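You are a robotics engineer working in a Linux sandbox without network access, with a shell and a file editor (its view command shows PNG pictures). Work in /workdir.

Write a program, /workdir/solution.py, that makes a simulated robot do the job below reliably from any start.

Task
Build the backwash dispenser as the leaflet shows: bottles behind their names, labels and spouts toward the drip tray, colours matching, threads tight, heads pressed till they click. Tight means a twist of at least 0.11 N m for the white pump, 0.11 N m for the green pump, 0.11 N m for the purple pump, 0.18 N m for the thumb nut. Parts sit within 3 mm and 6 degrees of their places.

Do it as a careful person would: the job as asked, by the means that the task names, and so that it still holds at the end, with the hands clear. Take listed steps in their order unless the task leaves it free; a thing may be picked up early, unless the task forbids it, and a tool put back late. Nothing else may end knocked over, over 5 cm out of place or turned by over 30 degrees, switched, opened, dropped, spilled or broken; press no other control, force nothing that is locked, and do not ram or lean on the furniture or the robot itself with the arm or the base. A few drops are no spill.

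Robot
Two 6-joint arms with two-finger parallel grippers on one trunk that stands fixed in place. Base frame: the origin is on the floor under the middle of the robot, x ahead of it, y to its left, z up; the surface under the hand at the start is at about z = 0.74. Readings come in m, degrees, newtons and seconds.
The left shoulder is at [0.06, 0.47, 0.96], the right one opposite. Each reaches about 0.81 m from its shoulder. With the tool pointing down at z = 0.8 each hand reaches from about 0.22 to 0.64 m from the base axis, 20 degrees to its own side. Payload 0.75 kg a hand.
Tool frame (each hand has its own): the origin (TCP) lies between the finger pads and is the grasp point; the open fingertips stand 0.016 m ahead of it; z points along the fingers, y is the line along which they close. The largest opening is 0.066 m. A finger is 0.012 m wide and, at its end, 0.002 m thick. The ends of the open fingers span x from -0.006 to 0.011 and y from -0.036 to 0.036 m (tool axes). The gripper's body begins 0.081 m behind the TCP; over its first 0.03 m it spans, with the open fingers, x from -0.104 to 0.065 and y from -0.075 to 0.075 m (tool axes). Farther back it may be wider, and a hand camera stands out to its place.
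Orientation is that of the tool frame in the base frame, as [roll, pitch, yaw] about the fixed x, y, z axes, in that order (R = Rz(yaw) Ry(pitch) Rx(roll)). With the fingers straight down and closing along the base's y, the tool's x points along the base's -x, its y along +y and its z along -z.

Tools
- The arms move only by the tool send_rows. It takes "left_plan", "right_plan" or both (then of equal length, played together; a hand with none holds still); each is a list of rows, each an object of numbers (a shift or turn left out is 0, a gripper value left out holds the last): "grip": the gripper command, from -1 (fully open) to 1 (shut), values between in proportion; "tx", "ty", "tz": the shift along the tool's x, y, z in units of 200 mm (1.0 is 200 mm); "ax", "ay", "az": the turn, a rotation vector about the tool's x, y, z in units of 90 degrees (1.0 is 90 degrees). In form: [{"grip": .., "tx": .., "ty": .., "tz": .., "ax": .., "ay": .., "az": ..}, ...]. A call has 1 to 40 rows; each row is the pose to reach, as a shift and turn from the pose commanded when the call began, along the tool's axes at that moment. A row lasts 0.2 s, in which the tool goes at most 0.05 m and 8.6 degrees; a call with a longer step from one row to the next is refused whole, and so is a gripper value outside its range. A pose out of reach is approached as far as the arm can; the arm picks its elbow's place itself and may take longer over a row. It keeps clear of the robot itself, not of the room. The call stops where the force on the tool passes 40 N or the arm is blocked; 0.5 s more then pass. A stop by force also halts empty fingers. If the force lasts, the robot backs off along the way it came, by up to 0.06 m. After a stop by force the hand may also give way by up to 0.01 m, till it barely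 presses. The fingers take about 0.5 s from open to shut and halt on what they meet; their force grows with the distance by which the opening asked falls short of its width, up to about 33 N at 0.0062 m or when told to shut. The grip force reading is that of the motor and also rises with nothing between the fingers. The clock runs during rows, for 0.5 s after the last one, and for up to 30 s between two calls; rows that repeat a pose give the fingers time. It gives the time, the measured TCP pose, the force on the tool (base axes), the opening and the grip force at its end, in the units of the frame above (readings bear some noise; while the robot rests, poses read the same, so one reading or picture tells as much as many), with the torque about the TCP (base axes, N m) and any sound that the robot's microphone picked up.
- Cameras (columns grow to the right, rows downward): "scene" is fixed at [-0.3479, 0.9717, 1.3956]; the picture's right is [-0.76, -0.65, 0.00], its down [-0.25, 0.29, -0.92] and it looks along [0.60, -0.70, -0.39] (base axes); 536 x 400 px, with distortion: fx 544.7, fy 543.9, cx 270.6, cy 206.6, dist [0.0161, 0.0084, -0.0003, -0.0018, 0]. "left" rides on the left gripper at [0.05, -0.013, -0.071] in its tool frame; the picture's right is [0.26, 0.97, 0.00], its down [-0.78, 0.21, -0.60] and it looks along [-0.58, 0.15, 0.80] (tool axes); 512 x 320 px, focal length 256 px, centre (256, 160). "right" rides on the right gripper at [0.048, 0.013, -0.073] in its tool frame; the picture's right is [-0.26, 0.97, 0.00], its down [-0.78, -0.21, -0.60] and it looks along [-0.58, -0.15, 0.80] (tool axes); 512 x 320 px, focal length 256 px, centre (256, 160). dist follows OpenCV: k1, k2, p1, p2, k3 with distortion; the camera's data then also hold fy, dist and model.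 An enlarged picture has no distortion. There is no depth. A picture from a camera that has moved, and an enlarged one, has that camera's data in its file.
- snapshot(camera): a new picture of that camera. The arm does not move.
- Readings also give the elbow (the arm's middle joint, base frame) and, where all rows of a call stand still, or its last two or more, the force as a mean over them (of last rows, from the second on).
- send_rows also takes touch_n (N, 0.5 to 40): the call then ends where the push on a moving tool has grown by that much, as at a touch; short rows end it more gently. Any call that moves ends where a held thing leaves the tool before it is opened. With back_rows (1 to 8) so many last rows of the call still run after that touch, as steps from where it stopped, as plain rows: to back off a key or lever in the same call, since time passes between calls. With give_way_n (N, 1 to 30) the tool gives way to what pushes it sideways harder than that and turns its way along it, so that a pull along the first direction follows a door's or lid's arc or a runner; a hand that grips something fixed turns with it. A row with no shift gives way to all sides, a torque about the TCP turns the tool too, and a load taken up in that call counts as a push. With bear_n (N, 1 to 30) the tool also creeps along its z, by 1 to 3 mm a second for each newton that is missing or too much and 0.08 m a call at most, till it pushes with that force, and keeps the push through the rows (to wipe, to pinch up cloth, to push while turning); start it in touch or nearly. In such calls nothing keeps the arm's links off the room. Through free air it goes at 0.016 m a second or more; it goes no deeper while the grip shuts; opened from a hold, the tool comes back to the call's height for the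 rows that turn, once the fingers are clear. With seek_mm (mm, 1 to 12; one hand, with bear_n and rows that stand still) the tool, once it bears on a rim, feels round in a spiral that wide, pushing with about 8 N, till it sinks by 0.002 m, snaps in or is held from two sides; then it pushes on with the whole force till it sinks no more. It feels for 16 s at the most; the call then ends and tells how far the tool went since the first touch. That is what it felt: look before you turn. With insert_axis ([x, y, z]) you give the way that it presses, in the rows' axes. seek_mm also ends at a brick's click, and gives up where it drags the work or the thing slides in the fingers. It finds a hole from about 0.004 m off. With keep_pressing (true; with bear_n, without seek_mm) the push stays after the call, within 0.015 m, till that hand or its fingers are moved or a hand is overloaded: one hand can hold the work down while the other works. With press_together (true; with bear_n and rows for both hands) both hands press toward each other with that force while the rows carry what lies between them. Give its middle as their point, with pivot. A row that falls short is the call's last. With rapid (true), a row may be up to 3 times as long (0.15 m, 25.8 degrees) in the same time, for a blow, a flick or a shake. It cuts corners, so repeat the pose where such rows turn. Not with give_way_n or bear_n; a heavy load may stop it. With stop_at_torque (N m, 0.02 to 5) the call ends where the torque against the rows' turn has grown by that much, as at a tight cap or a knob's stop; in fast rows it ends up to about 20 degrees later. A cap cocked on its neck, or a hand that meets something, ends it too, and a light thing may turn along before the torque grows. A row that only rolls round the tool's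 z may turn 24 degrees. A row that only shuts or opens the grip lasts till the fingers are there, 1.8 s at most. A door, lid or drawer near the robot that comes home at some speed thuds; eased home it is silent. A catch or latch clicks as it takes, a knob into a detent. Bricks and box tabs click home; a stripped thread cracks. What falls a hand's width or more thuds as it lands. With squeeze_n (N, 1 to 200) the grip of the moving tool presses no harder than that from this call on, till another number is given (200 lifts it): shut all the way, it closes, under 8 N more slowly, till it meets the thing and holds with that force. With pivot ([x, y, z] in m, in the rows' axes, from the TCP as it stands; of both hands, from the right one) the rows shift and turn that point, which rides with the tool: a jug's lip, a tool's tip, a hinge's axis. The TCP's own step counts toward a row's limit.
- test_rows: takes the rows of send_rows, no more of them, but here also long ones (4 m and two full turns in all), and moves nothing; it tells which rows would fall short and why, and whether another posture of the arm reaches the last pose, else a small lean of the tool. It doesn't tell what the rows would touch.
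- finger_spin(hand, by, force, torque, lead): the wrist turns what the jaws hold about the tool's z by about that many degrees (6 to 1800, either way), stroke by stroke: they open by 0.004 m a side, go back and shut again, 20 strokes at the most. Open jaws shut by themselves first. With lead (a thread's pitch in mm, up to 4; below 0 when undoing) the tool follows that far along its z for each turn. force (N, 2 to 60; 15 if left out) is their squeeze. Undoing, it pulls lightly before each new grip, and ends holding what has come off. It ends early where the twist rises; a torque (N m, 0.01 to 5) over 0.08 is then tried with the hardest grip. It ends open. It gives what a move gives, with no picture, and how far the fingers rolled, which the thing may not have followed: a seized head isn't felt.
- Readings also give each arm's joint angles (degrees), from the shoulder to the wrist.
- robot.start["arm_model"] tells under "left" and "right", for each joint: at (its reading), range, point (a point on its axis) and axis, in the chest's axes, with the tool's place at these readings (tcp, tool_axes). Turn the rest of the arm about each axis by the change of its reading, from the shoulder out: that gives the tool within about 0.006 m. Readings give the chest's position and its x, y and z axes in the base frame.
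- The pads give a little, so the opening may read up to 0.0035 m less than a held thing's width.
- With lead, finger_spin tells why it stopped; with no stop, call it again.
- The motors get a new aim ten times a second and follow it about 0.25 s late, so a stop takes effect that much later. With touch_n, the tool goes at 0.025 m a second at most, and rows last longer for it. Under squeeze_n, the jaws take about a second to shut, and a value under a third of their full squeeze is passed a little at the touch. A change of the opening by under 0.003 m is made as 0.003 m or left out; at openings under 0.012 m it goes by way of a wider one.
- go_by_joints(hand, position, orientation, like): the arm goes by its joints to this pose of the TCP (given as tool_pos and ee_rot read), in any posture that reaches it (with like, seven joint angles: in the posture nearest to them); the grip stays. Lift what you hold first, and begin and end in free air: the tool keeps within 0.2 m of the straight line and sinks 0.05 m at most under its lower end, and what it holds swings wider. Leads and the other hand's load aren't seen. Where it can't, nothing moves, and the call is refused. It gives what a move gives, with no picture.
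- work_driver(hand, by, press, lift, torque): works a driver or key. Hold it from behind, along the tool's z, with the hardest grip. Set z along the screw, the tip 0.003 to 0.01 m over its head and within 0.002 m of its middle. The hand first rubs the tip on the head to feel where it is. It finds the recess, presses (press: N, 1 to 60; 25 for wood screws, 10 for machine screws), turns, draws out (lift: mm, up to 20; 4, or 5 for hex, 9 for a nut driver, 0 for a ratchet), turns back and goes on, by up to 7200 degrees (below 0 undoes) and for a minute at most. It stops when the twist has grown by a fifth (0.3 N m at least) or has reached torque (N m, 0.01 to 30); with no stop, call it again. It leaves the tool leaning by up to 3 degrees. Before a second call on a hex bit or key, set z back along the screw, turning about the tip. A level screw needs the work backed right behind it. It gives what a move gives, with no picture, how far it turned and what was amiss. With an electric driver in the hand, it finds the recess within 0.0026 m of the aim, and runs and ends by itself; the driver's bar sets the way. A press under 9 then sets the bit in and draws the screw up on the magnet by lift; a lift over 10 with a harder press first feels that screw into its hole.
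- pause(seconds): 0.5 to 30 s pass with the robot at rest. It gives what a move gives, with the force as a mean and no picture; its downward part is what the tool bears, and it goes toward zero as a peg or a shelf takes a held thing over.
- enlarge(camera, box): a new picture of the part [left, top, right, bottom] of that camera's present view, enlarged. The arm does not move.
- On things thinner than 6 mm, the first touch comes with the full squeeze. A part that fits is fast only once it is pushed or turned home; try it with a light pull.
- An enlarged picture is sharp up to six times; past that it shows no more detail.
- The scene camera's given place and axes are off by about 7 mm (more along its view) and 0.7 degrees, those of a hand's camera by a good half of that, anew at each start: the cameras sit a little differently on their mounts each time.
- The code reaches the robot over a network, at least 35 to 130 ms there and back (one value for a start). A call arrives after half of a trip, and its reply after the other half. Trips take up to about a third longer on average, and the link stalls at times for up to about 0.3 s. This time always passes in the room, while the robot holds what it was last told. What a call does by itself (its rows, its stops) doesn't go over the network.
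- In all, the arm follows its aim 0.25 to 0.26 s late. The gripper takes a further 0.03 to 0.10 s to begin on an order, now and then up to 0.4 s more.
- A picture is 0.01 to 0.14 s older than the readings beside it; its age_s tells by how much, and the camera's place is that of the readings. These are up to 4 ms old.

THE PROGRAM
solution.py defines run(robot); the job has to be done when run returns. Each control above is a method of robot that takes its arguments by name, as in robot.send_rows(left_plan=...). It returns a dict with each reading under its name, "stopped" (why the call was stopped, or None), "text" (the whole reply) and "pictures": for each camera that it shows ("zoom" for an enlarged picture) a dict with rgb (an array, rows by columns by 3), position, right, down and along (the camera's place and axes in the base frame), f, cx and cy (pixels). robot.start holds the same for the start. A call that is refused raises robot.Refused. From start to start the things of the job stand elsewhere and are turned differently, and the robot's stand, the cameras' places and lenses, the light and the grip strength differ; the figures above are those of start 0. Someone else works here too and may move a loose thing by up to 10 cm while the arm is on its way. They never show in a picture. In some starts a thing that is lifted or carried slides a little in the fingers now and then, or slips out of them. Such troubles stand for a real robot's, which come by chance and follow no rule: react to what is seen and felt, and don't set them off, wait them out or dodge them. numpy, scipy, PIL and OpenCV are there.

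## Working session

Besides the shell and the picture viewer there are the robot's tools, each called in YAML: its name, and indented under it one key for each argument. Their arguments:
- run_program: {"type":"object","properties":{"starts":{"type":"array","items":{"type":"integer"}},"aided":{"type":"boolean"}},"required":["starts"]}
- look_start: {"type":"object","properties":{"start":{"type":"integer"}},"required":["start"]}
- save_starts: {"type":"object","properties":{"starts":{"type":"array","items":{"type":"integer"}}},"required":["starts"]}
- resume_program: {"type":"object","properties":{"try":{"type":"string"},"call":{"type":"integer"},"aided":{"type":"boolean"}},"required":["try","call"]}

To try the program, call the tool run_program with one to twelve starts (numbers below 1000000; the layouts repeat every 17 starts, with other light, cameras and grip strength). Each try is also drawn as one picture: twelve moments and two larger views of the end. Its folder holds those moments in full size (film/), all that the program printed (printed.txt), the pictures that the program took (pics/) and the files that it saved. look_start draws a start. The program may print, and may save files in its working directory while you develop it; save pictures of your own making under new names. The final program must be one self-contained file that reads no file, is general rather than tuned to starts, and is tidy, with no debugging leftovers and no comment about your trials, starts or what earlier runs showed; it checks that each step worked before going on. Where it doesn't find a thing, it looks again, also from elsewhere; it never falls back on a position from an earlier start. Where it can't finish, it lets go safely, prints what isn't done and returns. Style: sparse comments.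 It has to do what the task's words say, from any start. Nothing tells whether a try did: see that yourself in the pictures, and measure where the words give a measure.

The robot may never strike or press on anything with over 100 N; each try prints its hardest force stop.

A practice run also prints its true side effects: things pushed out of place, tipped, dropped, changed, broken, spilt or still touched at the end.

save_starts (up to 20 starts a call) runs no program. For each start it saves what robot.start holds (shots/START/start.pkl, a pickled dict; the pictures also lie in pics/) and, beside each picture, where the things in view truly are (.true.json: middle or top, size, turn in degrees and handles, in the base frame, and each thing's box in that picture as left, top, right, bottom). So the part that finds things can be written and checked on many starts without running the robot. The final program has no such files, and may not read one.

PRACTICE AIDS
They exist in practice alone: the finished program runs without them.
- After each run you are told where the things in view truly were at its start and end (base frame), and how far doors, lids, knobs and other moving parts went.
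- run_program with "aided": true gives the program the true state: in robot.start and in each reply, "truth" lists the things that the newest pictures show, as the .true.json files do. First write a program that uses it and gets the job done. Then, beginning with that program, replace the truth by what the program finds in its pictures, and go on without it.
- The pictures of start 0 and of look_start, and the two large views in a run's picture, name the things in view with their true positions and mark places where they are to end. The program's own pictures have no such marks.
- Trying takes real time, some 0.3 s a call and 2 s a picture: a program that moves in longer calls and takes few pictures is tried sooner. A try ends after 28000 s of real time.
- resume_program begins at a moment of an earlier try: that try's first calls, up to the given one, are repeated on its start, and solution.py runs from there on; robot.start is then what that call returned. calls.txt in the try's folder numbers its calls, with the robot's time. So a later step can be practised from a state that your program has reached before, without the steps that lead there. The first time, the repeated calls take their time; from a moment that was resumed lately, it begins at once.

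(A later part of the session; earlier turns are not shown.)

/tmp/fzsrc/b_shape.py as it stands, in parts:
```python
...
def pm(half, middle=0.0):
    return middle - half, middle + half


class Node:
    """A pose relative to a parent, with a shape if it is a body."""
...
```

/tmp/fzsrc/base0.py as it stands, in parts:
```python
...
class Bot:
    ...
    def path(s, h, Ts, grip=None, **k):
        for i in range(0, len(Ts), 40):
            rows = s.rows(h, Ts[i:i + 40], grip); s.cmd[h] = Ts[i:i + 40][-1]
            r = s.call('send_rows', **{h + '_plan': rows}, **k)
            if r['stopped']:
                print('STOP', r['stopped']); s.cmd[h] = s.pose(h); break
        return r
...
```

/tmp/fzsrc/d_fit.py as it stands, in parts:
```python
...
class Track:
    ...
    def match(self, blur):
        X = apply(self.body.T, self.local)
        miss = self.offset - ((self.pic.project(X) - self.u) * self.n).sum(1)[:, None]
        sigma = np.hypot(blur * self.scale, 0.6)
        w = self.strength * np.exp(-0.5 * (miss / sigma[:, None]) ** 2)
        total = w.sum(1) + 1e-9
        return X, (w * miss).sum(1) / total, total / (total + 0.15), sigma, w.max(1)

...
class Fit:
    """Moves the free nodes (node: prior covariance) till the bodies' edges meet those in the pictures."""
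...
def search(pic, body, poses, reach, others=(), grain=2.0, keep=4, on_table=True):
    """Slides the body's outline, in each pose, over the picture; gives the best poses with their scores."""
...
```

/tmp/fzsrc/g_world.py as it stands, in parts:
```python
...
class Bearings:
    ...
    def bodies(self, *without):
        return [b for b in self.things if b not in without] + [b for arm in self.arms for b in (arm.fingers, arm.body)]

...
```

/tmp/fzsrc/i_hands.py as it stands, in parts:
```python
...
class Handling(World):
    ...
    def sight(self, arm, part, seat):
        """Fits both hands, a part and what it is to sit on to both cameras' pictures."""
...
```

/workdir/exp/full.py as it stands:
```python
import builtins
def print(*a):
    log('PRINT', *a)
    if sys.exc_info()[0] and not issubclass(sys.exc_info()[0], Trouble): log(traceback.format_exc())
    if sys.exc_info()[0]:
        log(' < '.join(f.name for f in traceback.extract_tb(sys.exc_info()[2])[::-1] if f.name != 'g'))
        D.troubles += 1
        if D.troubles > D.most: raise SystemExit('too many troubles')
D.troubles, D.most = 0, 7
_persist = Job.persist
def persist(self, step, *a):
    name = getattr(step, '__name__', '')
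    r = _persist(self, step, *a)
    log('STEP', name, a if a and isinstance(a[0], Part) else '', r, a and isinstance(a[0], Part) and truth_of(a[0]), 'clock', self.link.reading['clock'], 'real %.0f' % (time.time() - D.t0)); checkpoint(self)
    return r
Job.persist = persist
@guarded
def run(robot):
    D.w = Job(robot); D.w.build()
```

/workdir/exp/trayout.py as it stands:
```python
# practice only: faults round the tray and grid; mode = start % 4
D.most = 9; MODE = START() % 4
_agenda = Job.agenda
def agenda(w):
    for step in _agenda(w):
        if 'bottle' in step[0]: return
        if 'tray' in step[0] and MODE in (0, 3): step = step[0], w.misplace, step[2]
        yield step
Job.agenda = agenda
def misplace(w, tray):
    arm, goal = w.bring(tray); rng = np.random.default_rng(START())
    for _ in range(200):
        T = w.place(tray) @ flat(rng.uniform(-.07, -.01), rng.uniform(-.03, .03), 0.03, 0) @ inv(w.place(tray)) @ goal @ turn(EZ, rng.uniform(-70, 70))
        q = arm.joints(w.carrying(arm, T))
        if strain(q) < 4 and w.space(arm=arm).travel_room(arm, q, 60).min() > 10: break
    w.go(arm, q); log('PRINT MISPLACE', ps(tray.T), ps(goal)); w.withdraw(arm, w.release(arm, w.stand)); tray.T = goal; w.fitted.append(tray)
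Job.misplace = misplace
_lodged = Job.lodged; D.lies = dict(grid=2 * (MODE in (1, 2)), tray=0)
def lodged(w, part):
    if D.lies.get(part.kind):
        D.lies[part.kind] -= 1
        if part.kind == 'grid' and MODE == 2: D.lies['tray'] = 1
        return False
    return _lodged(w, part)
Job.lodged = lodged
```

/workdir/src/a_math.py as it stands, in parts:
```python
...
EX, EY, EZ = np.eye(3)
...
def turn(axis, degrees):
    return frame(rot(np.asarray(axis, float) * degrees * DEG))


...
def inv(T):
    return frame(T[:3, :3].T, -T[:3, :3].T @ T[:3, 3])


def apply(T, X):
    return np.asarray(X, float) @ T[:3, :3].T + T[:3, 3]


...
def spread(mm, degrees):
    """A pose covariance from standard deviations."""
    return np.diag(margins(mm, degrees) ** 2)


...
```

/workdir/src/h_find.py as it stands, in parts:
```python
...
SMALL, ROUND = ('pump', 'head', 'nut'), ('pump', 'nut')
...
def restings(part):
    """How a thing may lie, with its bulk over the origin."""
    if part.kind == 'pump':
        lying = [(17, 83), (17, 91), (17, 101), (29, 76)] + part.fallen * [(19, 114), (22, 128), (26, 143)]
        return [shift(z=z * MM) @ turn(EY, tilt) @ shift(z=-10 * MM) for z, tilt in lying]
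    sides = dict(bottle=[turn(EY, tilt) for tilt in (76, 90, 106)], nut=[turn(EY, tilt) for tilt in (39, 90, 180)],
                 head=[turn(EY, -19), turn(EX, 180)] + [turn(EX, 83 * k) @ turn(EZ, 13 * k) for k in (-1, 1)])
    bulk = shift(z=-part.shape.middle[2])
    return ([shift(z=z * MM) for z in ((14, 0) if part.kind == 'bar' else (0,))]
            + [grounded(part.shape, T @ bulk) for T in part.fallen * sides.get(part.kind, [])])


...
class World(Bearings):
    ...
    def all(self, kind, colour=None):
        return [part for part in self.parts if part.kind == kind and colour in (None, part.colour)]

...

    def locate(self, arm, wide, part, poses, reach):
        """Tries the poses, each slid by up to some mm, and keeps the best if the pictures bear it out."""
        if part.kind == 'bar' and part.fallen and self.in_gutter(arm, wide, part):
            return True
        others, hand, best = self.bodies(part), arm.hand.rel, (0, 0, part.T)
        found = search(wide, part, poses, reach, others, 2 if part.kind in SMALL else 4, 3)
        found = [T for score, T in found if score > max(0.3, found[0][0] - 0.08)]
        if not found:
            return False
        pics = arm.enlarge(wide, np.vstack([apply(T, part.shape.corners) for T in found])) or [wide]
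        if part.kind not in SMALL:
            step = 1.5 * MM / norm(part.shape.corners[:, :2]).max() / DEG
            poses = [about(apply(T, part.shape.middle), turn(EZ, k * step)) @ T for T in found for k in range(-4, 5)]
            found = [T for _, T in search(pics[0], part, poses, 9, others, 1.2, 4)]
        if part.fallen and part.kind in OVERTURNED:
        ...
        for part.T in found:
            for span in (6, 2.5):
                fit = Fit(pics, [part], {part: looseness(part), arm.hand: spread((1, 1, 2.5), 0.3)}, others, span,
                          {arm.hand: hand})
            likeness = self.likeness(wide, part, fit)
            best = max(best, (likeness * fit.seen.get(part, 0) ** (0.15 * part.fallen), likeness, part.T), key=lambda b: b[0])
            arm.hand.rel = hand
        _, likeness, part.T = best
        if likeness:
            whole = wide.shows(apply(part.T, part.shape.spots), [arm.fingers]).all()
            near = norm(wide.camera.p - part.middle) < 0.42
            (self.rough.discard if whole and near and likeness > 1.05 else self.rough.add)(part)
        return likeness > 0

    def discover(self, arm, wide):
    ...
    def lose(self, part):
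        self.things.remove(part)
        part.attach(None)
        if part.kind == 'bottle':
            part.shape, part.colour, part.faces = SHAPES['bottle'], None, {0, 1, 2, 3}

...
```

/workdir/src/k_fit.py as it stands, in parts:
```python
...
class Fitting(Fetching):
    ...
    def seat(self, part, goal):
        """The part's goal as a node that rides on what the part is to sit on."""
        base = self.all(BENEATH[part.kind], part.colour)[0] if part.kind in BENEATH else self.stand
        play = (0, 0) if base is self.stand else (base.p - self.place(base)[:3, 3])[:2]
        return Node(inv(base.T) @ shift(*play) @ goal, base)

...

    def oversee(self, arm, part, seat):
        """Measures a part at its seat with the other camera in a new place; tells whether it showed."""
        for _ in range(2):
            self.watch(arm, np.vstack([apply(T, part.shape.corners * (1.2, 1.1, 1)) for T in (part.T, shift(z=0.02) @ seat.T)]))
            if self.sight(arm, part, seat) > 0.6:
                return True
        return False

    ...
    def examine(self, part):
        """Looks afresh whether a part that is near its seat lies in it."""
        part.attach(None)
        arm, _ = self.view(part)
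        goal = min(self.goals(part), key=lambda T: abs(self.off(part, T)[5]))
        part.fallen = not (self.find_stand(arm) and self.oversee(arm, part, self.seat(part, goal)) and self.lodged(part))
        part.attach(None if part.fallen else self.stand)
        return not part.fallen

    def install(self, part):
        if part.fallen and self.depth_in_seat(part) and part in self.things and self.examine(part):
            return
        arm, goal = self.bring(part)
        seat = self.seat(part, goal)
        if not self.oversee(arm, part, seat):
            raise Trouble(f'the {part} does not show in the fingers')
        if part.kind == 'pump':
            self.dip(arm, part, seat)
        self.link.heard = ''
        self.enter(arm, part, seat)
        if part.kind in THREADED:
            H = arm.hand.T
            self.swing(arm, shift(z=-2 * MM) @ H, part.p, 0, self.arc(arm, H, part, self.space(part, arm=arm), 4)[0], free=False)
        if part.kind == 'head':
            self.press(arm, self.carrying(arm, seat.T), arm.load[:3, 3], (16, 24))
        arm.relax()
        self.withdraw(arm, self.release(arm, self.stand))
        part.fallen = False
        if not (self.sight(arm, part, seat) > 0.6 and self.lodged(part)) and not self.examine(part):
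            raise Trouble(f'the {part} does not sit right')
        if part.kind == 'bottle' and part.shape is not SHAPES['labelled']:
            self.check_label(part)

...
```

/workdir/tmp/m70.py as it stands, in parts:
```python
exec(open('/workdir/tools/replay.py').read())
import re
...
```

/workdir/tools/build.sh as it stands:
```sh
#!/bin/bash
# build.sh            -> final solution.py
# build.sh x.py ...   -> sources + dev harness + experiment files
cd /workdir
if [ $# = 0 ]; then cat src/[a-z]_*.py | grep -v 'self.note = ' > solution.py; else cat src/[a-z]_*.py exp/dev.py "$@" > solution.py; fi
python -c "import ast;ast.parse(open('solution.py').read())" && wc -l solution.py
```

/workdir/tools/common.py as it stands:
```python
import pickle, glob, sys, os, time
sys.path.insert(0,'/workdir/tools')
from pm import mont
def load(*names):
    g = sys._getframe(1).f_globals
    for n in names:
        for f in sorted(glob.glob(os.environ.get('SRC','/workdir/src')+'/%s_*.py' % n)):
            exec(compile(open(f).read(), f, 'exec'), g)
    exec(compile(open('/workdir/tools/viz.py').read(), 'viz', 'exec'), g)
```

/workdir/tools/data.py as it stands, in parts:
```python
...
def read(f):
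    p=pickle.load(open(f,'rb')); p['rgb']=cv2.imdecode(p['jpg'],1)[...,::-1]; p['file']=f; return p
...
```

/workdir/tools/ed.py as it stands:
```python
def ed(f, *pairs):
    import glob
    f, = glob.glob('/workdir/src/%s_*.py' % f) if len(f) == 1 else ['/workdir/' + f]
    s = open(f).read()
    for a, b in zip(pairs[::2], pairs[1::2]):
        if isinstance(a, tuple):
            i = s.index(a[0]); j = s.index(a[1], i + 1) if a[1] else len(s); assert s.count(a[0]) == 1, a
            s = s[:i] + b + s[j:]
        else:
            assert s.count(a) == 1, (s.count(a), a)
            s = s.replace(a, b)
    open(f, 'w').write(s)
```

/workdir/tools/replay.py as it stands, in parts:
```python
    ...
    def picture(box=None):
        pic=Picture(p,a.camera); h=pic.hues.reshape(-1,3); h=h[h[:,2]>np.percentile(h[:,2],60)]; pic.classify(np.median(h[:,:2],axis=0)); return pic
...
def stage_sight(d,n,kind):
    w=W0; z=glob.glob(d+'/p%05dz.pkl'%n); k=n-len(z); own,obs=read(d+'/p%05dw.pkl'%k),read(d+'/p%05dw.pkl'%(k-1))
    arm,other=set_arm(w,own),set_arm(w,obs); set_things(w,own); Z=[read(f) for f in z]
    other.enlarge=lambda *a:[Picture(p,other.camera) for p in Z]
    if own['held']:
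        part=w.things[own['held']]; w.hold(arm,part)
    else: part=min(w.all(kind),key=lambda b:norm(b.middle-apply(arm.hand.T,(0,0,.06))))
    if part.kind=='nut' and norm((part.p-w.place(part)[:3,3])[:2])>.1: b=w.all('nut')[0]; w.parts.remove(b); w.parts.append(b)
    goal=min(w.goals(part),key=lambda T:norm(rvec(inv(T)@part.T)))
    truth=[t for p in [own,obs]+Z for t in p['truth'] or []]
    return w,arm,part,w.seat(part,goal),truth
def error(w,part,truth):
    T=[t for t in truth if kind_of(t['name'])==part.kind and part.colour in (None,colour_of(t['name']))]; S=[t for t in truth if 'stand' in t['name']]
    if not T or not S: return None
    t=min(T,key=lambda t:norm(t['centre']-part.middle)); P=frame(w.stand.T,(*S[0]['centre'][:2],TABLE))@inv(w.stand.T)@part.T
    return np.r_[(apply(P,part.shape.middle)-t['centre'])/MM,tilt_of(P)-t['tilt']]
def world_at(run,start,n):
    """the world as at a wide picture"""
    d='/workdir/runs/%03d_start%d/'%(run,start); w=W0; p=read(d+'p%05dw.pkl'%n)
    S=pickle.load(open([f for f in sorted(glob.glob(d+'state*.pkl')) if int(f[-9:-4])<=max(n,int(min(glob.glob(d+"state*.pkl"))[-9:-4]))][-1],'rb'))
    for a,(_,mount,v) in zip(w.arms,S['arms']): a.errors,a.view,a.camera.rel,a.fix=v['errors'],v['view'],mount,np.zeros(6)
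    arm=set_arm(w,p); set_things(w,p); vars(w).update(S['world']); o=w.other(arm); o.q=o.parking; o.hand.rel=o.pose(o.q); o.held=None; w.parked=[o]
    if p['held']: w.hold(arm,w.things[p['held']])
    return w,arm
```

```bash
cd /workdir && sed -i "s|m=re.match(r'\\\\\[(\\\\d+).*|m=re.match(r\"\\\\[(\\\\d+)\\\\] recheck \\\\(True, tray, \\\\w+, '\\\\[(.*?)\\\\]\",l)|" tmp/m70.py && grep -n "re.match" tmp/m70.py && python tmp/m70.py
```

```text
8:        m=re.match(r"\[(\d+)\] recheck \(True, tray, \w+, '\[(.*?)\]",l)
35 127 142 True [522.9  78.2 748.9] yaw 6.3 tilt 13.5 score 0.82 stand 0.90 0.91 hid 12 found 0.94 sunk 4.1 [56.89 67.42  0.89 -4.5 ]
35 127 154 True [523.7  70.3 743.7] yaw 6.2 tilt 8.0 score 0.91 stand 0.70 0.71 hid 9 found 0.97 sunk 4.1 [58.49 59.67 -4.1  -9.96]
35 127 167 True [525.3  83.2 754.3] yaw 6.3 tilt 4.1 score 0.92 stand 0.85 0.87 hid 23 found 1.00 sunk 4.1 [ 64.98  71.09   7.52 -11.9 ]
35 127 185 True [528.1  80.7 754.1] yaw 5.9 tilt 5.7 score 0.83 stand 0.86 0.87 hid 24 found 0.91 sunk 4.1 [ 68.8   68.87   7.3  -10.26]
35 127 206 True [447.6  21.5 763.7] yaw 8.3 tilt 16.6 score 0.75 stand 0.24 0.24 hid 1 found 0.75 sunk -15.4 [-18.76  17.45  16.59   0.63]
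35 130 161 True [547.5 -74.9 744.7] yaw 3.3 tilt 9.9 score 0.89 stand 0.96 0.96 hid 10 found 0.97 sunk 4.1 [93.99 11.72  3.84  9.88]
35 130 175 True [544.  -72.4 751.4] yaw 1.8 tilt 9.1 score 0.84 stand 0.88 0.88 hid 19 found 0.82 sunk 4.1 [90.89 15.08 10.59  9.12]
35 132 193 True [434.4  36.1 745.7] yaw 2.6 tilt 4.3 score 0.93 stand 0.99 0.99 hid 0 found nan sunk -4.2 [ 2.85 -0.81  4.91  4.29]
38 158 282 True [495.   63.3 755.9] yaw 3.4 tilt 2.9 score 0.96 stand 0.95 0.88 hid 30 found 0.51 sunk 1.3 [ 0.1  -1.29  0.13  0.95]
48 191 136 True [503.9 -25.2 742.8] yaw 173.4 tilt 4.8 score 0.96 stand 0.85 0.86 hid 17 found 0.97 sunk 4.1 [ 71.9   27.85  -4.94 -12.22]
48 191 159 True [500.7 -27.8 744.8] yaw 173.5 tilt 8.2 score 0.87 stand 0.81 0.82 hid 11 found 0.98 sunk 4.1 [69.21 25.27 -2.   -8.81]
48 191 174 True [504.  -33.  754.8] yaw 173.1 tilt 3.8 score 0.85 stand 0.91 0.92 hid 21 found 0.99 sunk 4.1 [ 74.71  20.51   8.07 -13.17]
48 191 185 True [503.9 -33.6 756. ] yaw 173.6 tilt 3.6 score 0.94 stand 0.90 0.90 hid 23 found 0.89 sunk 2.8 [ 74.79  19.83   9.19 -13.37]
48 191 197 True [504.5 -36.7 758.8] yaw 174.0 tilt 4.4 score 0.84 stand 0.92 0.93 hid 26 found 0.99 sunk 1.4 [ 75.47  16.87  12.05 -12.59]
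48 191 210 True [504.3 -36.3 756. ] yaw 173.8 tilt 3.0 score 0.96 stand 0.83 0.84 hid 24 found 0.93 sunk 1.7 [ 76.18  17.04   9.19 -12.98]
48 191 233 True [505.3 -32.2 752.8] yaw 173.7 tilt 7.4 score 0.86 stand 0.84 0.85 hid 22 found 0.96 sunk 4.1 [78.03 20.91  6.01 -8.6 ]
48 191 244 True [504.2 -33.9 755.6] yaw 173.8 tilt 3.3 score 0.93 stand 0.85 0.86 hid 24 found 0.91 sunk 2.5 [ 76.09  19.48   8.89 -12.69]
48 191 256 True [505.  -37.3 758.3] yaw 174.2 tilt 4.7 score 0.87 stand 0.85 0.87 hid 25 found 1.00 sunk 1.7 [ 77.14  16.17  11.51 -11.33]
48 191 269 True [503.2 -23.8 751.9] yaw 173.4 tilt 5.6 score 0.88 stand 0.80 0.82 hid 20 found 0.97 sunk 4.1 [ 74.74  28.42   5.1  -10.41]
48 193 126 True [462.1 -31.2 748.7] yaw -177.8 tilt 5.7 score 0.96 stand 0.87 0.88 hid 24 found 0.98 sunk 4.1 [ 71.3   76.18  -6.1  -12.26]
48 193 365 True [ 387.3 -106.8  746.1] yaw 179.2 tilt 18.3 score 0.85 stand 0.89 0.85 hid 14 found 0.57 sunk 1.5 [-0.18  0.82 -9.11  0.34]
48 193 455 True [ 389.  -104.7  748.4] yaw -179.9 tilt 18.6 score 0.75 stand 0.86 0.79 hid 22 found 0.49 sunk 1.8 [ 1.48  3.55 -6.75  0.62]
48 193 465 True [ 389.8 -108.1  746.3] yaw 177.0 tilt 18.9 score 0.79 stand 0.81 0.78 hid 16 found 0.46 sunk 3.0 [ 2.47 -0.47 -8.89  0.91]
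48 194 132 True [507.6   4.6 760.9] yaw -1.0 tilt 2.4 score 0.94 stand 0.97 0.94 hid 23 found 0.63 sunk 0.1 [-1.13  0.41  5.11  0.37]
48 196 154 True [371.3 -70.  747.7] yaw -2.8 tilt 2.6 score 0.88 stand 0.96 0.96 hid 0 found nan sunk -70.3 [3.21 1.13 6.97 2.58]
48 197 172 True [514.1  27.5 754.3] yaw 2.3 tilt 1.3 score 0.92 stand 0.87 0.87 hid 31 found 0.79 sunk 0.8 [ 1.1   2.59 -4.47  1.3 ]
48 198 146 True [542.2 -76.8 759.1] yaw 3.5 tilt 3.0 score 0.86 stand 0.93 0.80 hid 43 found 0.29 sunk 0.2 [2.49 0.74 0.32 2.95]
48 199 131 True [558.8  74.4 756.2] yaw 5.2 tilt 1.0 score 0.89 stand 0.87 0.83 hid 26 found 0.52 sunk 1.0 [ 1.01 -2.02 -2.58  0.98]
49 206 206 True [543.   27.2 756.9] yaw 177.5 tilt 2.8 score 0.93 stand 0.93 0.89 hid 24 found 0.58 sunk 0.3 [0.3  0.37 1.13 0.81]
51 220 305 True [501.3   6.9 751.4] yaw -179.2 tilt 7.8 score 0.88 stand 0.92 0.92 hid 23 found 0.94 sunk 4.1 [ 73.63  16.32  -3.41 -82.25]
51 220 317 True [501.8   6.7 754.5] yaw -179.1 tilt 6.1 score 0.89 stand 0.90 0.91 hid 23 found 0.99 sunk 4.0 [ 73.79  16.37  -0.28 -83.87]
51 220 510 True [501.4   5.7 754.2] yaw -179.6 tilt 3.9 score 0.89 stand 0.91 0.92 hid 21 found 0.99 sunk 4.1 [ 72.65  15.39  -0.56 -86.11]
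51 220 522 True [499.3  17.8 749.3] yaw -179.5 tilt 7.6 score 0.92 stand 0.89 0.90 hid 25 found 0.99 sunk 4.1 [ 69.45  26.81  -5.52 -82.42]
51 220 534 True [500.   20.8 755.5] yaw -179.7 tilt 2.9 score 0.94 stand 0.93 0.94 hid 24 found 0.99 sunk 1.8 [ 71.24  29.56   0.79 -87.11]
51 220 546 True [500.  21. 756.] yaw -179.9 tilt 3.1 score 0.93 stand 0.92 0.93 hid 23 found 1.00 sunk 1.7 [ 71.25  29.76   1.27 -86.91]
51 220 558 True [498.4  17.6 749.3] yaw -179.2 tilt 5.3 score 0.95 stand 0.89 0.89 hid 24 found 0.94 sunk 4.1 [ 68.96  26.45  -5.5  -84.67]
51 220 581 True [497.1   5.6 748.9] yaw 179.9 tilt 13.3 score 0.90 stand 0.90 0.90 hid 10 found 0.93 sunk 4.1 [ 66.48  15.05  -6.1  -76.74]
51 220 603 True [501.3  10.  751.5] yaw -179.0 tilt 7.2 score 0.88 stand 0.89 0.90 hid 21 found 0.93 sunk 4.1 [ 73.45  17.59  -3.33 -82.85]
51 220 650 True [497.4   9.4 752.9] yaw 179.1 tilt 14.0 score 0.81 stand 0.86 0.85 hid 18 found 0.79 sunk 4.1 [ 66.77  17.33  -2.12 -75.97]
51 220 663 True [500.5  15.5 749.2] yaw -179.8 tilt 10.4 score 0.93 stand 0.90 0.91 hid 17 found 0.94 sunk 4.1 [ 75.18  21.41  -5.67 -79.64]
51 220 688 False [491.6  10.6 748.6] yaw 179.1 tilt 3.1 score 0.27 stand 0.79 0.80 hid 22 found 0.87 sunk 4.1 [ 70.71  20.29  -6.14 -86.93]
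51 220 702 True [484.8   5.3 751.6] yaw 177.1 tilt 8.2 score 0.87 stand 0.86 0.86 hid 20 found 0.84 sunk 4.1 [ 61.76  14.5   -3.23 -81.79]
51 220 716 True [494.2   1.1 753.8] yaw 179.0 tilt 4.1 score 0.86 stand 0.79 0.80 hid 24 found 0.83 sunk 4.0 [ 72.13  10.02  -1.   -85.89]
51 220 729 True [490.    1.1 753.3] yaw 178.0 tilt 3.9 score 0.96 stand 0.83 0.85 hid 22 found 0.98 sunk 4.0 [ 67.65   9.94  -1.5  -86.11]
51 220 742 True [490.6  -2.6 754.3] yaw 178.4 tilt 4.6 score 0.90 stand 0.89 0.90 hid 24 found 0.98 sunk 4.1 [ 67.88   6.2   -0.5  -85.43]
51 222 270 True [564.1  99.  752.9] yaw 2.6 tilt 0.8 score 0.98 stand 0.97 0.92 hid 26 found 0.67 sunk 0.1 [0.28 0.37 0.18 0.82]
51 223 328 True [502.4   5.7 750.7] yaw 21.0 tilt 13.6 score 0.83 stand 0.87 0.61 hid 57 found 0.14 sunk 4.1 [-1.71  1.91 -5.32 -0.44]
51 224 249 True [500.6 -36.7 754.2] yaw 176.7 tilt 4.2 score 0.88 stand 0.80 0.83 hid 21 found 0.99 sunk 4.0 [ 70.39   2.18   6.39 -13.81]
51 224 261 False [501.7 -35.2 746.5] yaw 177.4 tilt 5.5 score 0.65 stand 0.90 0.90 hid 17 found 0.94 sunk 4.1 [ 70.57   3.23  -1.31 -12.55]
51 224 363 True [437.2 -38.2 741.7] yaw 177.5 tilt 14.9 score 0.81 stand 0.77 0.70 hid 22 found 0.20 sunk 4.1 [ 4.79  0.02 -6.34 -3.14]
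51 224 377 True [494.5 -26.9 755.6] yaw 176.6 tilt 9.6 score 0.74 stand 0.82 0.82 hid 16 found 0.78 sunk 2.9 [62.81 11.72  7.74 -8.45]
51 224 388 False [501.2 -12.8 754.6] yaw 177.6 tilt 4.4 score 0.40 stand 0.86 0.88 hid 30 found 0.98 sunk 4.1 [ 70.75  26.16   6.87 -13.59]
51 224 399 True [499.6 -40.8 757.1] yaw 177.1 tilt 2.1 score 0.87 stand 0.89 0.90 hid 24 found 0.96 sunk 0.5 [ 69.51  -2.26   9.33 -15.85]
51 224 411 True [500.  -42.  756.8] yaw 177.1 tilt 3.2 score 0.89 stand 0.91 0.91 hid 25 found 0.91 sunk 0.8 [ 69.92  -3.37   9.07 -14.76]
51 224 435 True [496.6 -33.7 748.9] yaw 177.1 tilt 12.9 score 0.82 stand 0.91 0.92 hid 11 found 0.98 sunk 4.1 [64.47  4.69  0.98 -5.09]
51 224 448 True [504.5 -41.6 756.5] yaw 177.3 tilt 2.0 score 0.82 stand 0.88 0.88 hid 31 found 0.85 sunk 1.1 [ 74.44  -3.18   8.79 -16.04]
51 224 460 True [500.1 -36.9 755.4] yaw 177.3 tilt 3.9 score 0.89 stand 0.90 0.91 hid 22 found 0.97 sunk 3.2 [ 70.14   1.85   7.67 -14.11]
51 224 471 True [500.  -39.5 756.5] yaw 177.1 tilt 2.8 score 0.90 stand 0.90 0.90 hid 24 found 0.96 sunk 0.4 [ 69.91  -0.91   8.79 -15.2 ]
51 224 482 True [500.5 -39.5 756. ] yaw 177.2 tilt 3.6 score 0.82 stand 0.90 0.90 hid 24 found 0.91 sunk 0.7 [ 70.65  -0.96   8.28 -14.39]
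51 224 503 True [499.2 -21.8 754.6] yaw 177.2 tilt 2.8 score 0.95 stand 0.82 0.84 hid 25 found 1.00 sunk 1.7 [ 68.57  16.28   6.82 -15.17]
51 224 516 True [501.2 -38.7 754.4] yaw 177.5 tilt 3.7 score 0.87 stand 0.89 0.89 hid 22 found 0.90 sunk 3.5 [ 71.23  -0.08   6.67 -14.27]
51 224 528 True [499.4 -38.4 755.9] yaw 176.9 tilt 3.7 score 0.89 stand 0.87 0.88 hid 24 found 0.99 sunk 3.1 [ 68.94   0.41   8.1  -14.28]
51 224 539 True [499.9 -33.8 754.5] yaw 177.5 tilt 5.3 score 0.91 stand 0.91 0.91 hid 21 found 0.97 sunk 4.1 [ 69.98   5.19   6.75 -12.68]
51 224 550 True [499.7 -40.1 756.8] yaw 177.1 tilt 2.6 score 0.90 stand 0.88 0.89 hid 24 found 0.97 sunk 0.6 [ 69.59  -1.45   9.06 -15.38]
51 224 570 True [499.3 -29.9 745.8] yaw 175.9 tilt 14.1 score 0.90 stand 0.88 0.88 hid 10 found 1.00 sunk 4.1 [67.08  8.98 -2.24 -3.94]
51 224 585 True [498.2 -33.7 753.5] yaw 177.0 tilt 4.2 score 0.88 stand 0.83 0.85 hid 22 found 1.01 sunk 4.1 [ 68.79   5.19   5.72 -13.77]
51 224 596 True [498.8 -34.2 754.4] yaw 177.2 tilt 4.7 score 0.91 stand 0.86 0.87 hid 21 found 1.01 sunk 4.1 [ 69.58   4.72   6.63 -13.34]
51 224 607 True [498.7 -34.2 754.5] yaw 177.1 tilt 4.7 score 0.92 stand 0.81 0.83 hid 21 found 1.00 sunk 4.1 [ 69.42   4.74   6.72 -13.33]
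51 224 618 True [499.6 -33.8 754.5] yaw 177.4 tilt 5.3 score 0.92 stand 0.89 0.90 hid 21 found 0.97 sunk 4.1 [ 70.68   5.14   7.76 -11.7 ]
51 224 639 True [498.8 -21.6 753.4] yaw 177.1 tilt 3.3 score 0.95 stand 0.92 0.93 hid 25 found 0.97 sunk 2.3 [ 69.04  16.57   6.66 -13.7 ]
51 224 652 True [501.1 -34.2 754.5] yaw 177.9 tilt 5.5 score 0.89 stand 0.89 0.90 hid 22 found 0.95 sunk 4.1 [ 72.18   4.76   7.68 -11.48]
51 224 663 True [499.5 -38.3 756.1] yaw 177.0 tilt 2.3 score 0.86 stand 0.84 0.85 hid 24 found 0.99 sunk 0.7 [ 70.22   0.33   9.37 -14.67]
51 224 674 True [500.2 -39.3 756.1] yaw 177.1 tilt 2.8 score 0.89 stand 0.88 0.88 hid 24 found 0.92 sunk 0.5 [ 71.16  -0.75   9.35 -14.19]
51 224 686 True [500.4 -39.9 756.4] yaw 177.1 tilt 2.9 score 0.90 stand 0.91 0.91 hid 24 found 0.95 sunk -0.1 [ 71.49  -1.35   9.61 -14.06]
51 224 710 True [499.7 -32.2 745.4] yaw 177.7 tilt 15.2 score 0.82 stand 0.92 0.92 hid 10 found 0.99 sunk 4.1 [68.2   5.89 -1.68 -1.79]
51 224 725 True [495.6 -28.1 752.3] yaw 173.8 tilt 11.5 score 0.88 stand 0.88 0.88 hid 25 found 0.81 sunk 4.1 [66.27 11.45  5.36 -5.51]
51 224 738 True [500.1 -34.1 754.2] yaw 176.6 tilt 4.6 score 0.93 stand 0.83 0.84 hid 21 found 1.00 sunk 4.0 [ 71.7    4.83   7.46 -12.41]
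51 224 750 True [500.1 -39.4 755.3] yaw 177.2 tilt 2.9 score 0.96 stand 0.82 0.84 hid 24 found 0.92 sunk 2.1 [ 71.89  -0.72   8.59 -14.07]
51 224 761 True [499.9 -39.1 755.9] yaw 177.1 tilt 3.0 score 0.95 stand 0.82 0.84 hid 24 found 0.96 sunk 1.6 [ 71.57  -0.32   9.18 -13.98]
51 228 263 True [487.8   2.  746.4] yaw -3.0 tilt 5.8 score 0.86 stand 0.77 0.71 hid 15 found 0.06 sunk 4.1 [  0.41  -0.11 -11.34  -6.21]
51 228 274 True [486.8  -0.2 755.9] yaw -3.3 tilt 12.7 score 0.91 stand 0.87 0.77 hid 48 found 0.36 sunk 1.8 [ 0.49 -2.08 -2.02  0.69]
51 235 345 True [528.8 -13.  758.3] yaw -165.2 tilt 4.4 score 0.75 stand 0.97 0.67 hid 72 found 0.17 sunk 1.2 [ 0.2  -0.45 -0.48  4.43]
51 235 347 True [528.5 -15.1 753.3] yaw -164.8 tilt 3.5 score 0.80 stand 0.83 0.58 hid 66 found 0.13 sunk 1.6 [-0.34 -2.34 -5.48  3.55]
51 236 396 True [500.5   8.7 745.3] yaw 173.9 tilt 5.9 score 0.91 stand 0.96 0.94 hid 20 found 0.80 sunk 4.1 [75.51  3.46  4.48  5.92]
51 236 408 True [501.4   1.6 744.2] yaw 175.0 tilt 13.8 score 0.85 stand 0.94 0.94 hid 9 found 0.96 sunk 4.1 [75.22 -3.78  3.24 13.79]
51 236 430 True [498.9   5.8 745.2] yaw 175.0 tilt 7.3 score 0.88 stand 0.86 0.87 hid 12 found 1.00 sunk 4.1 [73.63  0.3   4.34  7.28]
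51 236 445 True [496.7   9.1 751.7] yaw 173.4 tilt 8.6 score 0.89 stand 0.90 0.90 hid 21 found 0.90 sunk 4.1 [71.72  4.42 10.87  8.55]
51 236 459 True [504.   -2.6 755.5] yaw 175.3 tilt 2.9 score 0.85 stand 0.79 0.79 hid 24 found 0.82 sunk 0.7 [80.14 -8.02 14.79  2.93]
51 236 471 True [502.7   2.2 755.8] yaw 175.0 tilt 3.8 score 0.93 stand 0.81 0.83 hid 23 found 1.00 sunk 3.4 [78.73 -2.9  14.98  3.84]
51 236 482 True [503.7  -0.2 754.6] yaw 175.3 tilt 3.9 score 0.92 stand 0.80 0.81 hid 24 found 0.87 sunk 2.9 [79.91 -5.52 13.84  3.86]
51 236 504 True [503.3   1.2 754.1] yaw 175.2 tilt 4.1 score 0.89 stand 0.83 0.83 hid 23 found 0.84 sunk 4.1 [79.53 -4.   13.34  4.15]
51 236 517 True [503.6  -0.5 755. ] yaw 175.7 tilt 3.3 score 0.92 stand 0.85 0.85 hid 20 found 0.88 sunk 3.0 [79.59 -5.68 14.21  3.28]
51 236 528 True [503.6   0.9 755.1] yaw 175.4 tilt 3.9 score 0.90 stand 0.79 0.79 hid 23 found 0.87 sunk 3.5 [79.7  -4.24 14.37  3.87]
51 236 540 True [502.6  -0.  755.8] yaw 175.1 tilt 3.7 score 0.93 stand 0.80 0.81 hid 23 found 0.95 sunk 3.0 [78.64 -5.17 15.05  3.73]
51 236 551 True [504.1  -0.5 754.2] yaw 175.4 tilt 3.9 score 0.88 stand 0.79 0.79 hid 22 found 0.82 sunk 3.5 [80.33 -5.76 13.41  3.92]
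51 236 578 True [506.8   5.1 752.8] yaw 175.6 tilt 5.2 score 0.84 stand 0.83 0.85 hid 25 found 0.97 sunk 4.1 [82.78  0.21 12.01  5.17]
51 236 590 True [502.5   5.2 754.3] yaw 175.4 tilt 5.2 score 0.91 stand 0.82 0.83 hid 22 found 0.98 sunk 4.1 [78.53  0.34 13.51  5.21]
51 236 604 True [502.6   4.5 754.2] yaw 175.4 tilt 4.9 score 0.91 stand 0.83 0.85 hid 22 found 0.98 sunk 4.1 [79.63 -0.45 13.42  4.92]
51 236 615 True [502.1   3.3 754.3] yaw 174.8 tilt 3.6 score 0.91 stand 0.83 0.85 hid 23 found 1.00 sunk 4.1 [78.62 -1.81 13.54  3.61]
51 236 627 True [497.3   5.6 751.8] yaw 174.7 tilt 9.3 score 0.84 stand 0.92 0.92 hid 12 found 0.98 sunk 4.1 [72.72  0.22 10.92  9.31]
51 236 650 True [500.9  10.3 746.2] yaw 176.3 tilt 3.7 score 0.90 stand 0.92 0.90 hid 22 found 0.68 sunk 4.1 [77.26  4.33  5.43  3.71]
51 236 705 False [501.5 -50.5 762.9] yaw -5.2 tilt 2.3 score 0.18 stand 0.97 0.97 hid 31 found 0.98 sunk -0.5 [ 78.22 -55.74  22.12   2.28]
51 236 718 True [502.9   1.3 755.8] yaw -4.8 tilt 3.4 score 0.92 stand 0.81 0.83 hid 24 found 0.97 sunk 2.5 [79.72 -3.83 15.08  3.41]
51 236 730 True [501.6   2.3 751.7] yaw -5.1 tilt 6.9 score 0.85 stand 0.91 0.92 hid 24 found 0.98 sunk 4.1 [77.42 -3.03 10.91  6.86]
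51 236 744 True [503.2  -1.  755.5] yaw -4.8 tilt 3.4 score 0.95 stand 0.78 0.80 hid 23 found 0.92 sunk 2.7 [80.2  -6.2  14.75  3.45]
51 236 755 True [502.9   0.2 756.2] yaw -4.9 tilt 3.4 score 0.94 stand 0.83 0.84 hid 23 found 0.91 sunk 2.2 [79.76 -4.94 15.39  3.37]
51 236 775 True [503.3   3.1 746.2] yaw -5.1 tilt 9.9 score 0.93 stand 0.90 0.90 hid 22 found 0.94 sunk 4.1 [78.65 -2.36  5.33  9.87]
51 236 789 True [503.3   0.1 755.2] yaw -4.8 tilt 3.4 score 0.96 stand 0.83 0.83 hid 23 found 0.87 sunk 2.8 [80.38 -5.14 14.44  3.38]
51 236 801 True [502.6   0.9 755.3] yaw -4.9 tilt 4.0 score 0.90 stand 0.86 0.87 hid 24 found 0.99 sunk 3.7 [79.07 -4.14 14.48  3.98]
51 236 813 False [428.4  11.1 760.4] yaw -5.0 tilt 2.3 score 0.59 stand 0.93 0.93 hid 14 found 0.96 sunk -6.3 [ 4.99  5.72 19.63  2.27]
51 236 825 True [498.8   0.9 757.8] yaw -6.2 tilt 4.8 score 0.88 stand 0.93 0.93 hid 24 found 0.96 sunk 3.2 [75.45 -4.   16.98  4.81]/workdir/tmp/m70.py:26: RuntimeWarning: invalid value encountered in scalar divide
  print(run,start,n,r,ps(tray.T),'score %.2f'%sc,'stand %.2f %.2f hid %.0f found %.2f'%(a.score(w.stand),b.score(w.stand),hid,fo/hid),'sunk %.1f'%overlap(tray,w.stand), error(w,tray,read(d+'/p%05dw.pkl'%k)['truth'] or []))
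```

```bash
cd /workdir && cat > tmp/m71.py <<'E'
import glob,re,os,collections,numpy as np
S=collections.defaultdict(list)
for d in sorted(glob.glob('/workdir/runs/0[345]*_start*')):
    if not os.path.exists(d+'/out.txt'): continue
    run,start=int(d.split('/')[-1][:3]),int(d.split('start')[1])
    if run<36: continue
    kind=None; last=None
    for l in open(d+'/out.txt'):
        m=re.match(r'\[(\d+)\] plan ==== (?:white |green |purple )?(\w+)',l)
        if m:
            if last and kind: S[kind].append(last)
            kind=m[2]; last=None
        m=re.match(r'\[(\d+)\] sight .* sc (\S+) F',l)
        if m: last=(float(m[2]),run,start,int(m[1]),l.split('err')[-1].strip()[:40] if 'err' in l else '')
        if 'PRINT Trouble' in l: last=None
        m=re.match(r'\[(\d+)\] examine \(True, (?:white |green |purple )?(\w+)',l)
        if m and last: S['ex '+m[2]].append(last)
for k,v in S.items():
    v.sort(); print(k,len(v),np.percentile([x[0] for x in v],[0,2,5,10,50]).round(2))
    if 'tray' in k or 'grid' in k: print('   ',v[:4])
E
python tmp/m71.py
```

```text
tray 91 [0.64 0.67 0.7  0.72 0.91]
    [(0.64, 51, 236, 574, '[80.5  1.   2.5] tilt 0'), (0.65, 48, 197, 169, '[ 5.3 10.9 -4.3] tilt 0'), (0.67, 48, 191, 229, '[77.  21.2  0.9] tilt 16'), (0.68, 51, 236, 647, '[75.1  7.2  1.6] tilt 0')]
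grid 75 [0.39 0.63 0.72 0.76 0.85]
    [(0.39, 51, 235, 341, '[17.4 28.3 -8.2] tilt 0'), (0.62, 51, 223, 299, '[37.1  7.5 -9.9] tilt 14'), (0.65, 51, 228, 225, '[ 14.2  -2.1 -24.9] tilt 90'), (0.68, 51, 220, 279, '[ 46.4  28.  -15.6] tilt 16')]
bottle 178 [0.62 0.75 0.81 0.84 0.9 ]
bar 50 [0.37 0.82 0.86 0.88 0.92]
nut 88 [0.79 0.82 0.84 0.85 0.9 ]
pump 128 [0.76 0.81 0.86 0.87 0.91]
head 88 [0.8  0.85 0.86 0.87 0.92]
ex head 129 [0.77 0.8  0.82 0.84 0.89]
ex nut 1 [0.96 0.96 0.96 0.96 0.96]
ex grid 9 [0.63 0.66 0.7  0.77 0.85]
    [(0.63, 51, 227, 281, '[-0.2 -0.2 -6.3] tilt 7'), (0.81, 37, 148, 272, '[-1.2 -0.8  0.3] tilt 0'), (0.81, 44, 182, 234, '[-1.2 -0.4  0.3] tilt 0'), (0.82, 44, 179, 231, '[0.5 0.2 0.2] tilt 0')]
ex bottle 30 [0.8  0.81 0.81 0.82 0.9 ]
ex pump 1 [0.91 0.91 0.91 0.91 0.91]
ex tray 8 [0.84 0.85 0.86 0.89 0.92]
    [(0.84, 51, 221, 346, '[ 0.7 -2.9  0.7] tilt 0'), (0.91, 51, 228, 783, '[-0.7  0.3 -0.4] tilt 0'), (0.91, 51, 228, 1092, '[ 0.1 -1.3 -0.9] tilt 0'), (0.92, 51, 228, 627, '[-0.9  0.6 -0.3] tilt 0')]
```

```bash
cd /workdir && sed -i 's/if run<36: continue/if run not in (36,37,38,44,45,49): continue/; s/if .tray. in k or .grid. in k: print/if k in ("tray","grid","bottle"): print/' tmp/m71.py && python tmp/m71.py | cut -c1-260; sed -n '/def enlarge/,/^    def [a-z]*(self):/p' src/e_arm.py | head -30; grep -n "def bodies" -A4 src/g_world.py
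```

```text
tray 56 [0.73 0.87 0.88 0.88 0.93]
    [(0.73, 38, 158, 278, '[  0.3 -14.4  -0.1] tilt 2'), (0.87, 36, 137, 191, '[ 0.5 -1.9  0.3] tilt 0'), (0.88, 36, 138, 167, '[ 0.  -1.3  0. ] tilt 0'), (0.88, 36, 143, 167, '[-0.4 -1.3 -1. ] tilt 0')]
grid 55 [0.76 0.79 0.81 0.81 0.85]
    [(0.76, 37, 147, 260, '[ 0.2 -0.5 -0.2] tilt 0'), (0.79, 45, 189, 218, '[ 0.8  1.4 -1.1] tilt 0'), (0.8, 37, 146, 292, '[-0.2  0.1  1.7] tilt 0'), (0.81, 36, 139, 355, '[-0.6 -0.3  0.8] tilt 0')]
bottle 161 [0.7  0.8  0.81 0.85 0.9 ]
    [(0.7, 44, 174, 278, '[-1.2 -0.9  0.2] tilt 0'), (0.79, 45, 190, 276, '[ 0.4 -0.9 -0.2] tilt 0'), (0.8, 36, 138, 287, '[ 0.3 -0.2 -0.4] tilt 0'), (0.8, 37, 147, 402, '[-0.4  0.1  0.3] tilt 0')]
bar 49 [0.37 0.81 0.86 0.88 0.92]
nut 87 [0.79 0.82 0.84 0.85 0.9 ]
pump 128 [0.76 0.81 0.86 0.87 0.91]
head 88 [0.8  0.85 0.86 0.87 0.92]
ex head 129 [0.77 0.8  0.82 0.84 0.89]
ex nut 1 [0.96 0.96 0.96 0.96 0.96]
ex grid 6 [0.81 0.81 0.81 0.81 0.84]
ex bottle 21 [0.82 0.82 0.83 0.84 0.9 ]
ex pump 1 [0.91 0.91 0.91 0.91 0.91]
    def enlarge(self, wide, X, most=4.0):
        """A closer picture of the points X, in a list; none if they fill the wide one."""
        u = np.clip(wide.project(X), 0, wide.size)
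        share = max((np.ptp(u, axis=0) / wide.size).max() + 0.06, 1 / most)
        if share > 0.75:
            return []
        half = share * wide.size / 2
        middle = np.clip((u.min(0) + u.max(0)) / 2, half, wide.size - half)
        return [self.picture([*middle - half, *middle + half])]


class Link:
    def __init__(self, robot):
        self.robot, self.reading, self.heard = robot, dict(robot.start), ''
        self.arms = [Arm(self, 'left'), Arm(self, 'right')]

    def call(self, name, **arguments):
        try:
            reply = getattr(self.robot, name)(**arguments)
        except self.robot.Refused as refusal:
            raise Trouble(f'{name} was refused: {refusal}')
        self.reading.update({key: value for key, value in reply.items() if key != 'pictures'})
        self.heard += str(reply.get('heard') or '')
        for arm in self.arms:
            arm.update()
        return reply
36:    def bodies(self, *without):
37-        return [b for b in self.things if b not in without] + [b for arm in self.arms for b in (arm.fingers, arm.body)]
38-
39-    def space(self, *without, arm=None):
40-        bodies = [b for b in self.things if b not in without and not (arm and b is arm.held)]
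```

```bash
cd /workdir && cat > tmp/ed67.py <<'E'
from ed import ed
ed('k', "def oversee(self, arm, part, seat):", "def oversee(self, arm, part, seat, least=0.6):",
   "            if self.sight(arm, part, seat) > 0.6:\n                return True", "            if self.sight(arm, part, seat) > least:\n                return True",
   "self.oversee(arm, part, self.seat(part, goal)) and self.lodged(part))", "self.oversee(arm, part, self.seat(part, goal), 0.7) and self.lodged(part))",
   "if not (self.sight(arm, part, seat) > 0.6 and self.lodged(part))", "if not (self.sight(arm, part, seat) > 0.7 and self.lodged(part))")
ed('h', "def locate(self, arm, wide, part, poses, reach):", '''def is_phantom(self, arm, pics, tray):
        """Whether the stand's edges show where the tray would hide them, for its empty seat looks much like it."""
        ghost, others, hand = Node(inv(arm.hand.T) @ tray.T, arm.hand, tray.shape), self.bodies(tray), arm.hand.rel
        for span in (6, 3):
            covered = Fit(pics, [self.stand], {arm.hand: spread(3, 0.3)}, others + [ghost], span)
        bare = Fit(pics, [self.stand], {}, others, 2)
        arm.hand.rel = hand
        covers = sum(bare.seen.values()) - sum(covered.seen.values())
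        return covers > 5 and sum(bare.found.values()) - sum(covered.found.values()) > 0.75 * covers

    def locate(self, arm, wide, part, poses, reach, phantom=None):''',
   "        found = search(wide, part, poses, reach, others, 2 if part.kind in SMALL else 4, 3)\n        found = [T for score, T in found if",
   """        found = search(wide, part, poses, reach, others, 2 if part.kind in SMALL else 4, 3 if phantom is None else 25)
        if phantom is not None:
            found = [f for f in found if np.abs(apply(inv(phantom) @ f[1], np.outer(pm(0.1), EY))[:, 0]).max() > 0.025]
        found = [T for score, T in found[:3] if""",
   "        if likeness:\n            whole", """        if likeness and part.kind == 'tray' and part.fallen and self.is_phantom(arm, pics, part):
            return phantom is None and self.locate(arm, wide, part, poses, reach, part.T)
        if likeness:
            whole""",
   "nut=[turn(EY, tilt) for tilt in (39, 90, 180)],\n", "nut=[turn(EY, tilt) for tilt in (39, 90, 180)],\n                 tray=[turn(EY, 17), turn(EY, 90)],\n")
E
PYTHONPATH=tools python tmp/ed67.py; cat > tmp/m72.py <<'E'
exec(open('/workdir/tools/replay.py').read())
import re,time
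for run,start in [(35,127),(35,130),(48,191),(48,193),(51,220),(51,224),(51,236),(38,158),(48,194),(48,197),(48,198),(48,199),(49,206),(51,235),(51,228),(51,223)]:
    d='/workdir/runs/%03d_start%d'%(run,start); out=[]
    for l in open(d+'/out.txt'):
        m=re.match(r"\[(\d+)\] recheck \(True, tray, \w+, '\[(.*?)\]",l)
        if not m or float(m[2].split()[2])<742 or len(out)>4: continue
        n=int(m[1]); Z=[read(f) for f in glob.glob(d+'/p%05dz.pkl'%n)]; k=n-len(Z)
        w,arm=world_at(run,start,k); arm.enlarge=lambda *a:[]
        tray,=w.all('tray'); tray.fallen=True; w.lose(tray); w.parts=[b for b in w.parts if b in w.things or b is tray]; wide=arm.picture(); t=time.time()
        w.discover(arm,wide); e=error(w,tray,read(d+'/p%05dw.pkl'%k)['truth'] or [])
        out.append('%d:%s %.0fs'%(n,e.round().astype(int) if tray in w.things and e is not None else '-',time.time()-t))
    print(run,start,' '.join(out).replace('  ',' '),flush=True)
E
python tmp/m72.py
```

```text
35 127 142:- 6s 154:[ 2 -17 -10 -13] 1s 167:[ 8 31 28 71] 4s 185:[12 0 17 3] 4s 206:[-12 11  3  0] 5s
35 130 161:- 4s 175:- 3s
48 191 136:[ 1 -2 -10 -2] 3s 159:- 3s 174:- 5s 185:[ 6 2 18 78] 5s 197:- 7s
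48 193 126:- 4s 365:[ 2 0 -5 -1] 3s 455:[ -3  0 -17 -12] 2s 465:- 5s
51 220 305:[ 0 -2 1 0] 3s 317:[ 1 -4 2 1] 3s 510:- 3s 522:[-4 37 11 2] 2s 534:- 2s
51 224 249:[ 3 4 10 77] 4s 261:[ -2 -2 -11 -16] 5s 363:[ -3  0 -8 -16] 2s 377:[ 69  9 -5 -14] 2s 388:- 8s
51 236 396:[78 3 2 2] 6s 408:- 5s 430:[73 -1 1 9] 2s 445:- 5s 459:[ 80 -16 16  2] 2s
38 158 282:[0 1 0 5] 3s
48 194 132:- 3s
48 197 172:[0 0 2 2] 3s
48 198 146:[ 0 1 -9 6] 3s
48 199 131:[-2 -1 2 3] 3s
49 206 206:- 2s
51 235 345:[ -1 -3 -13  6] 4s 347:[ 0 -2 -6 3] 4s
51 228 263:[ 0 0 -2 2] 3s 274:[0 1 0 1] 3s
51 223 328:[ -6  0 -13 -6] 3s
```

```bash
cd /workdir && tools/build.sh exp/spies.py exp/full.py exp/trayout.py && python -c "import ast;ast.parse(open('solution.py').read())"
```

```text
3074 solution.py
```

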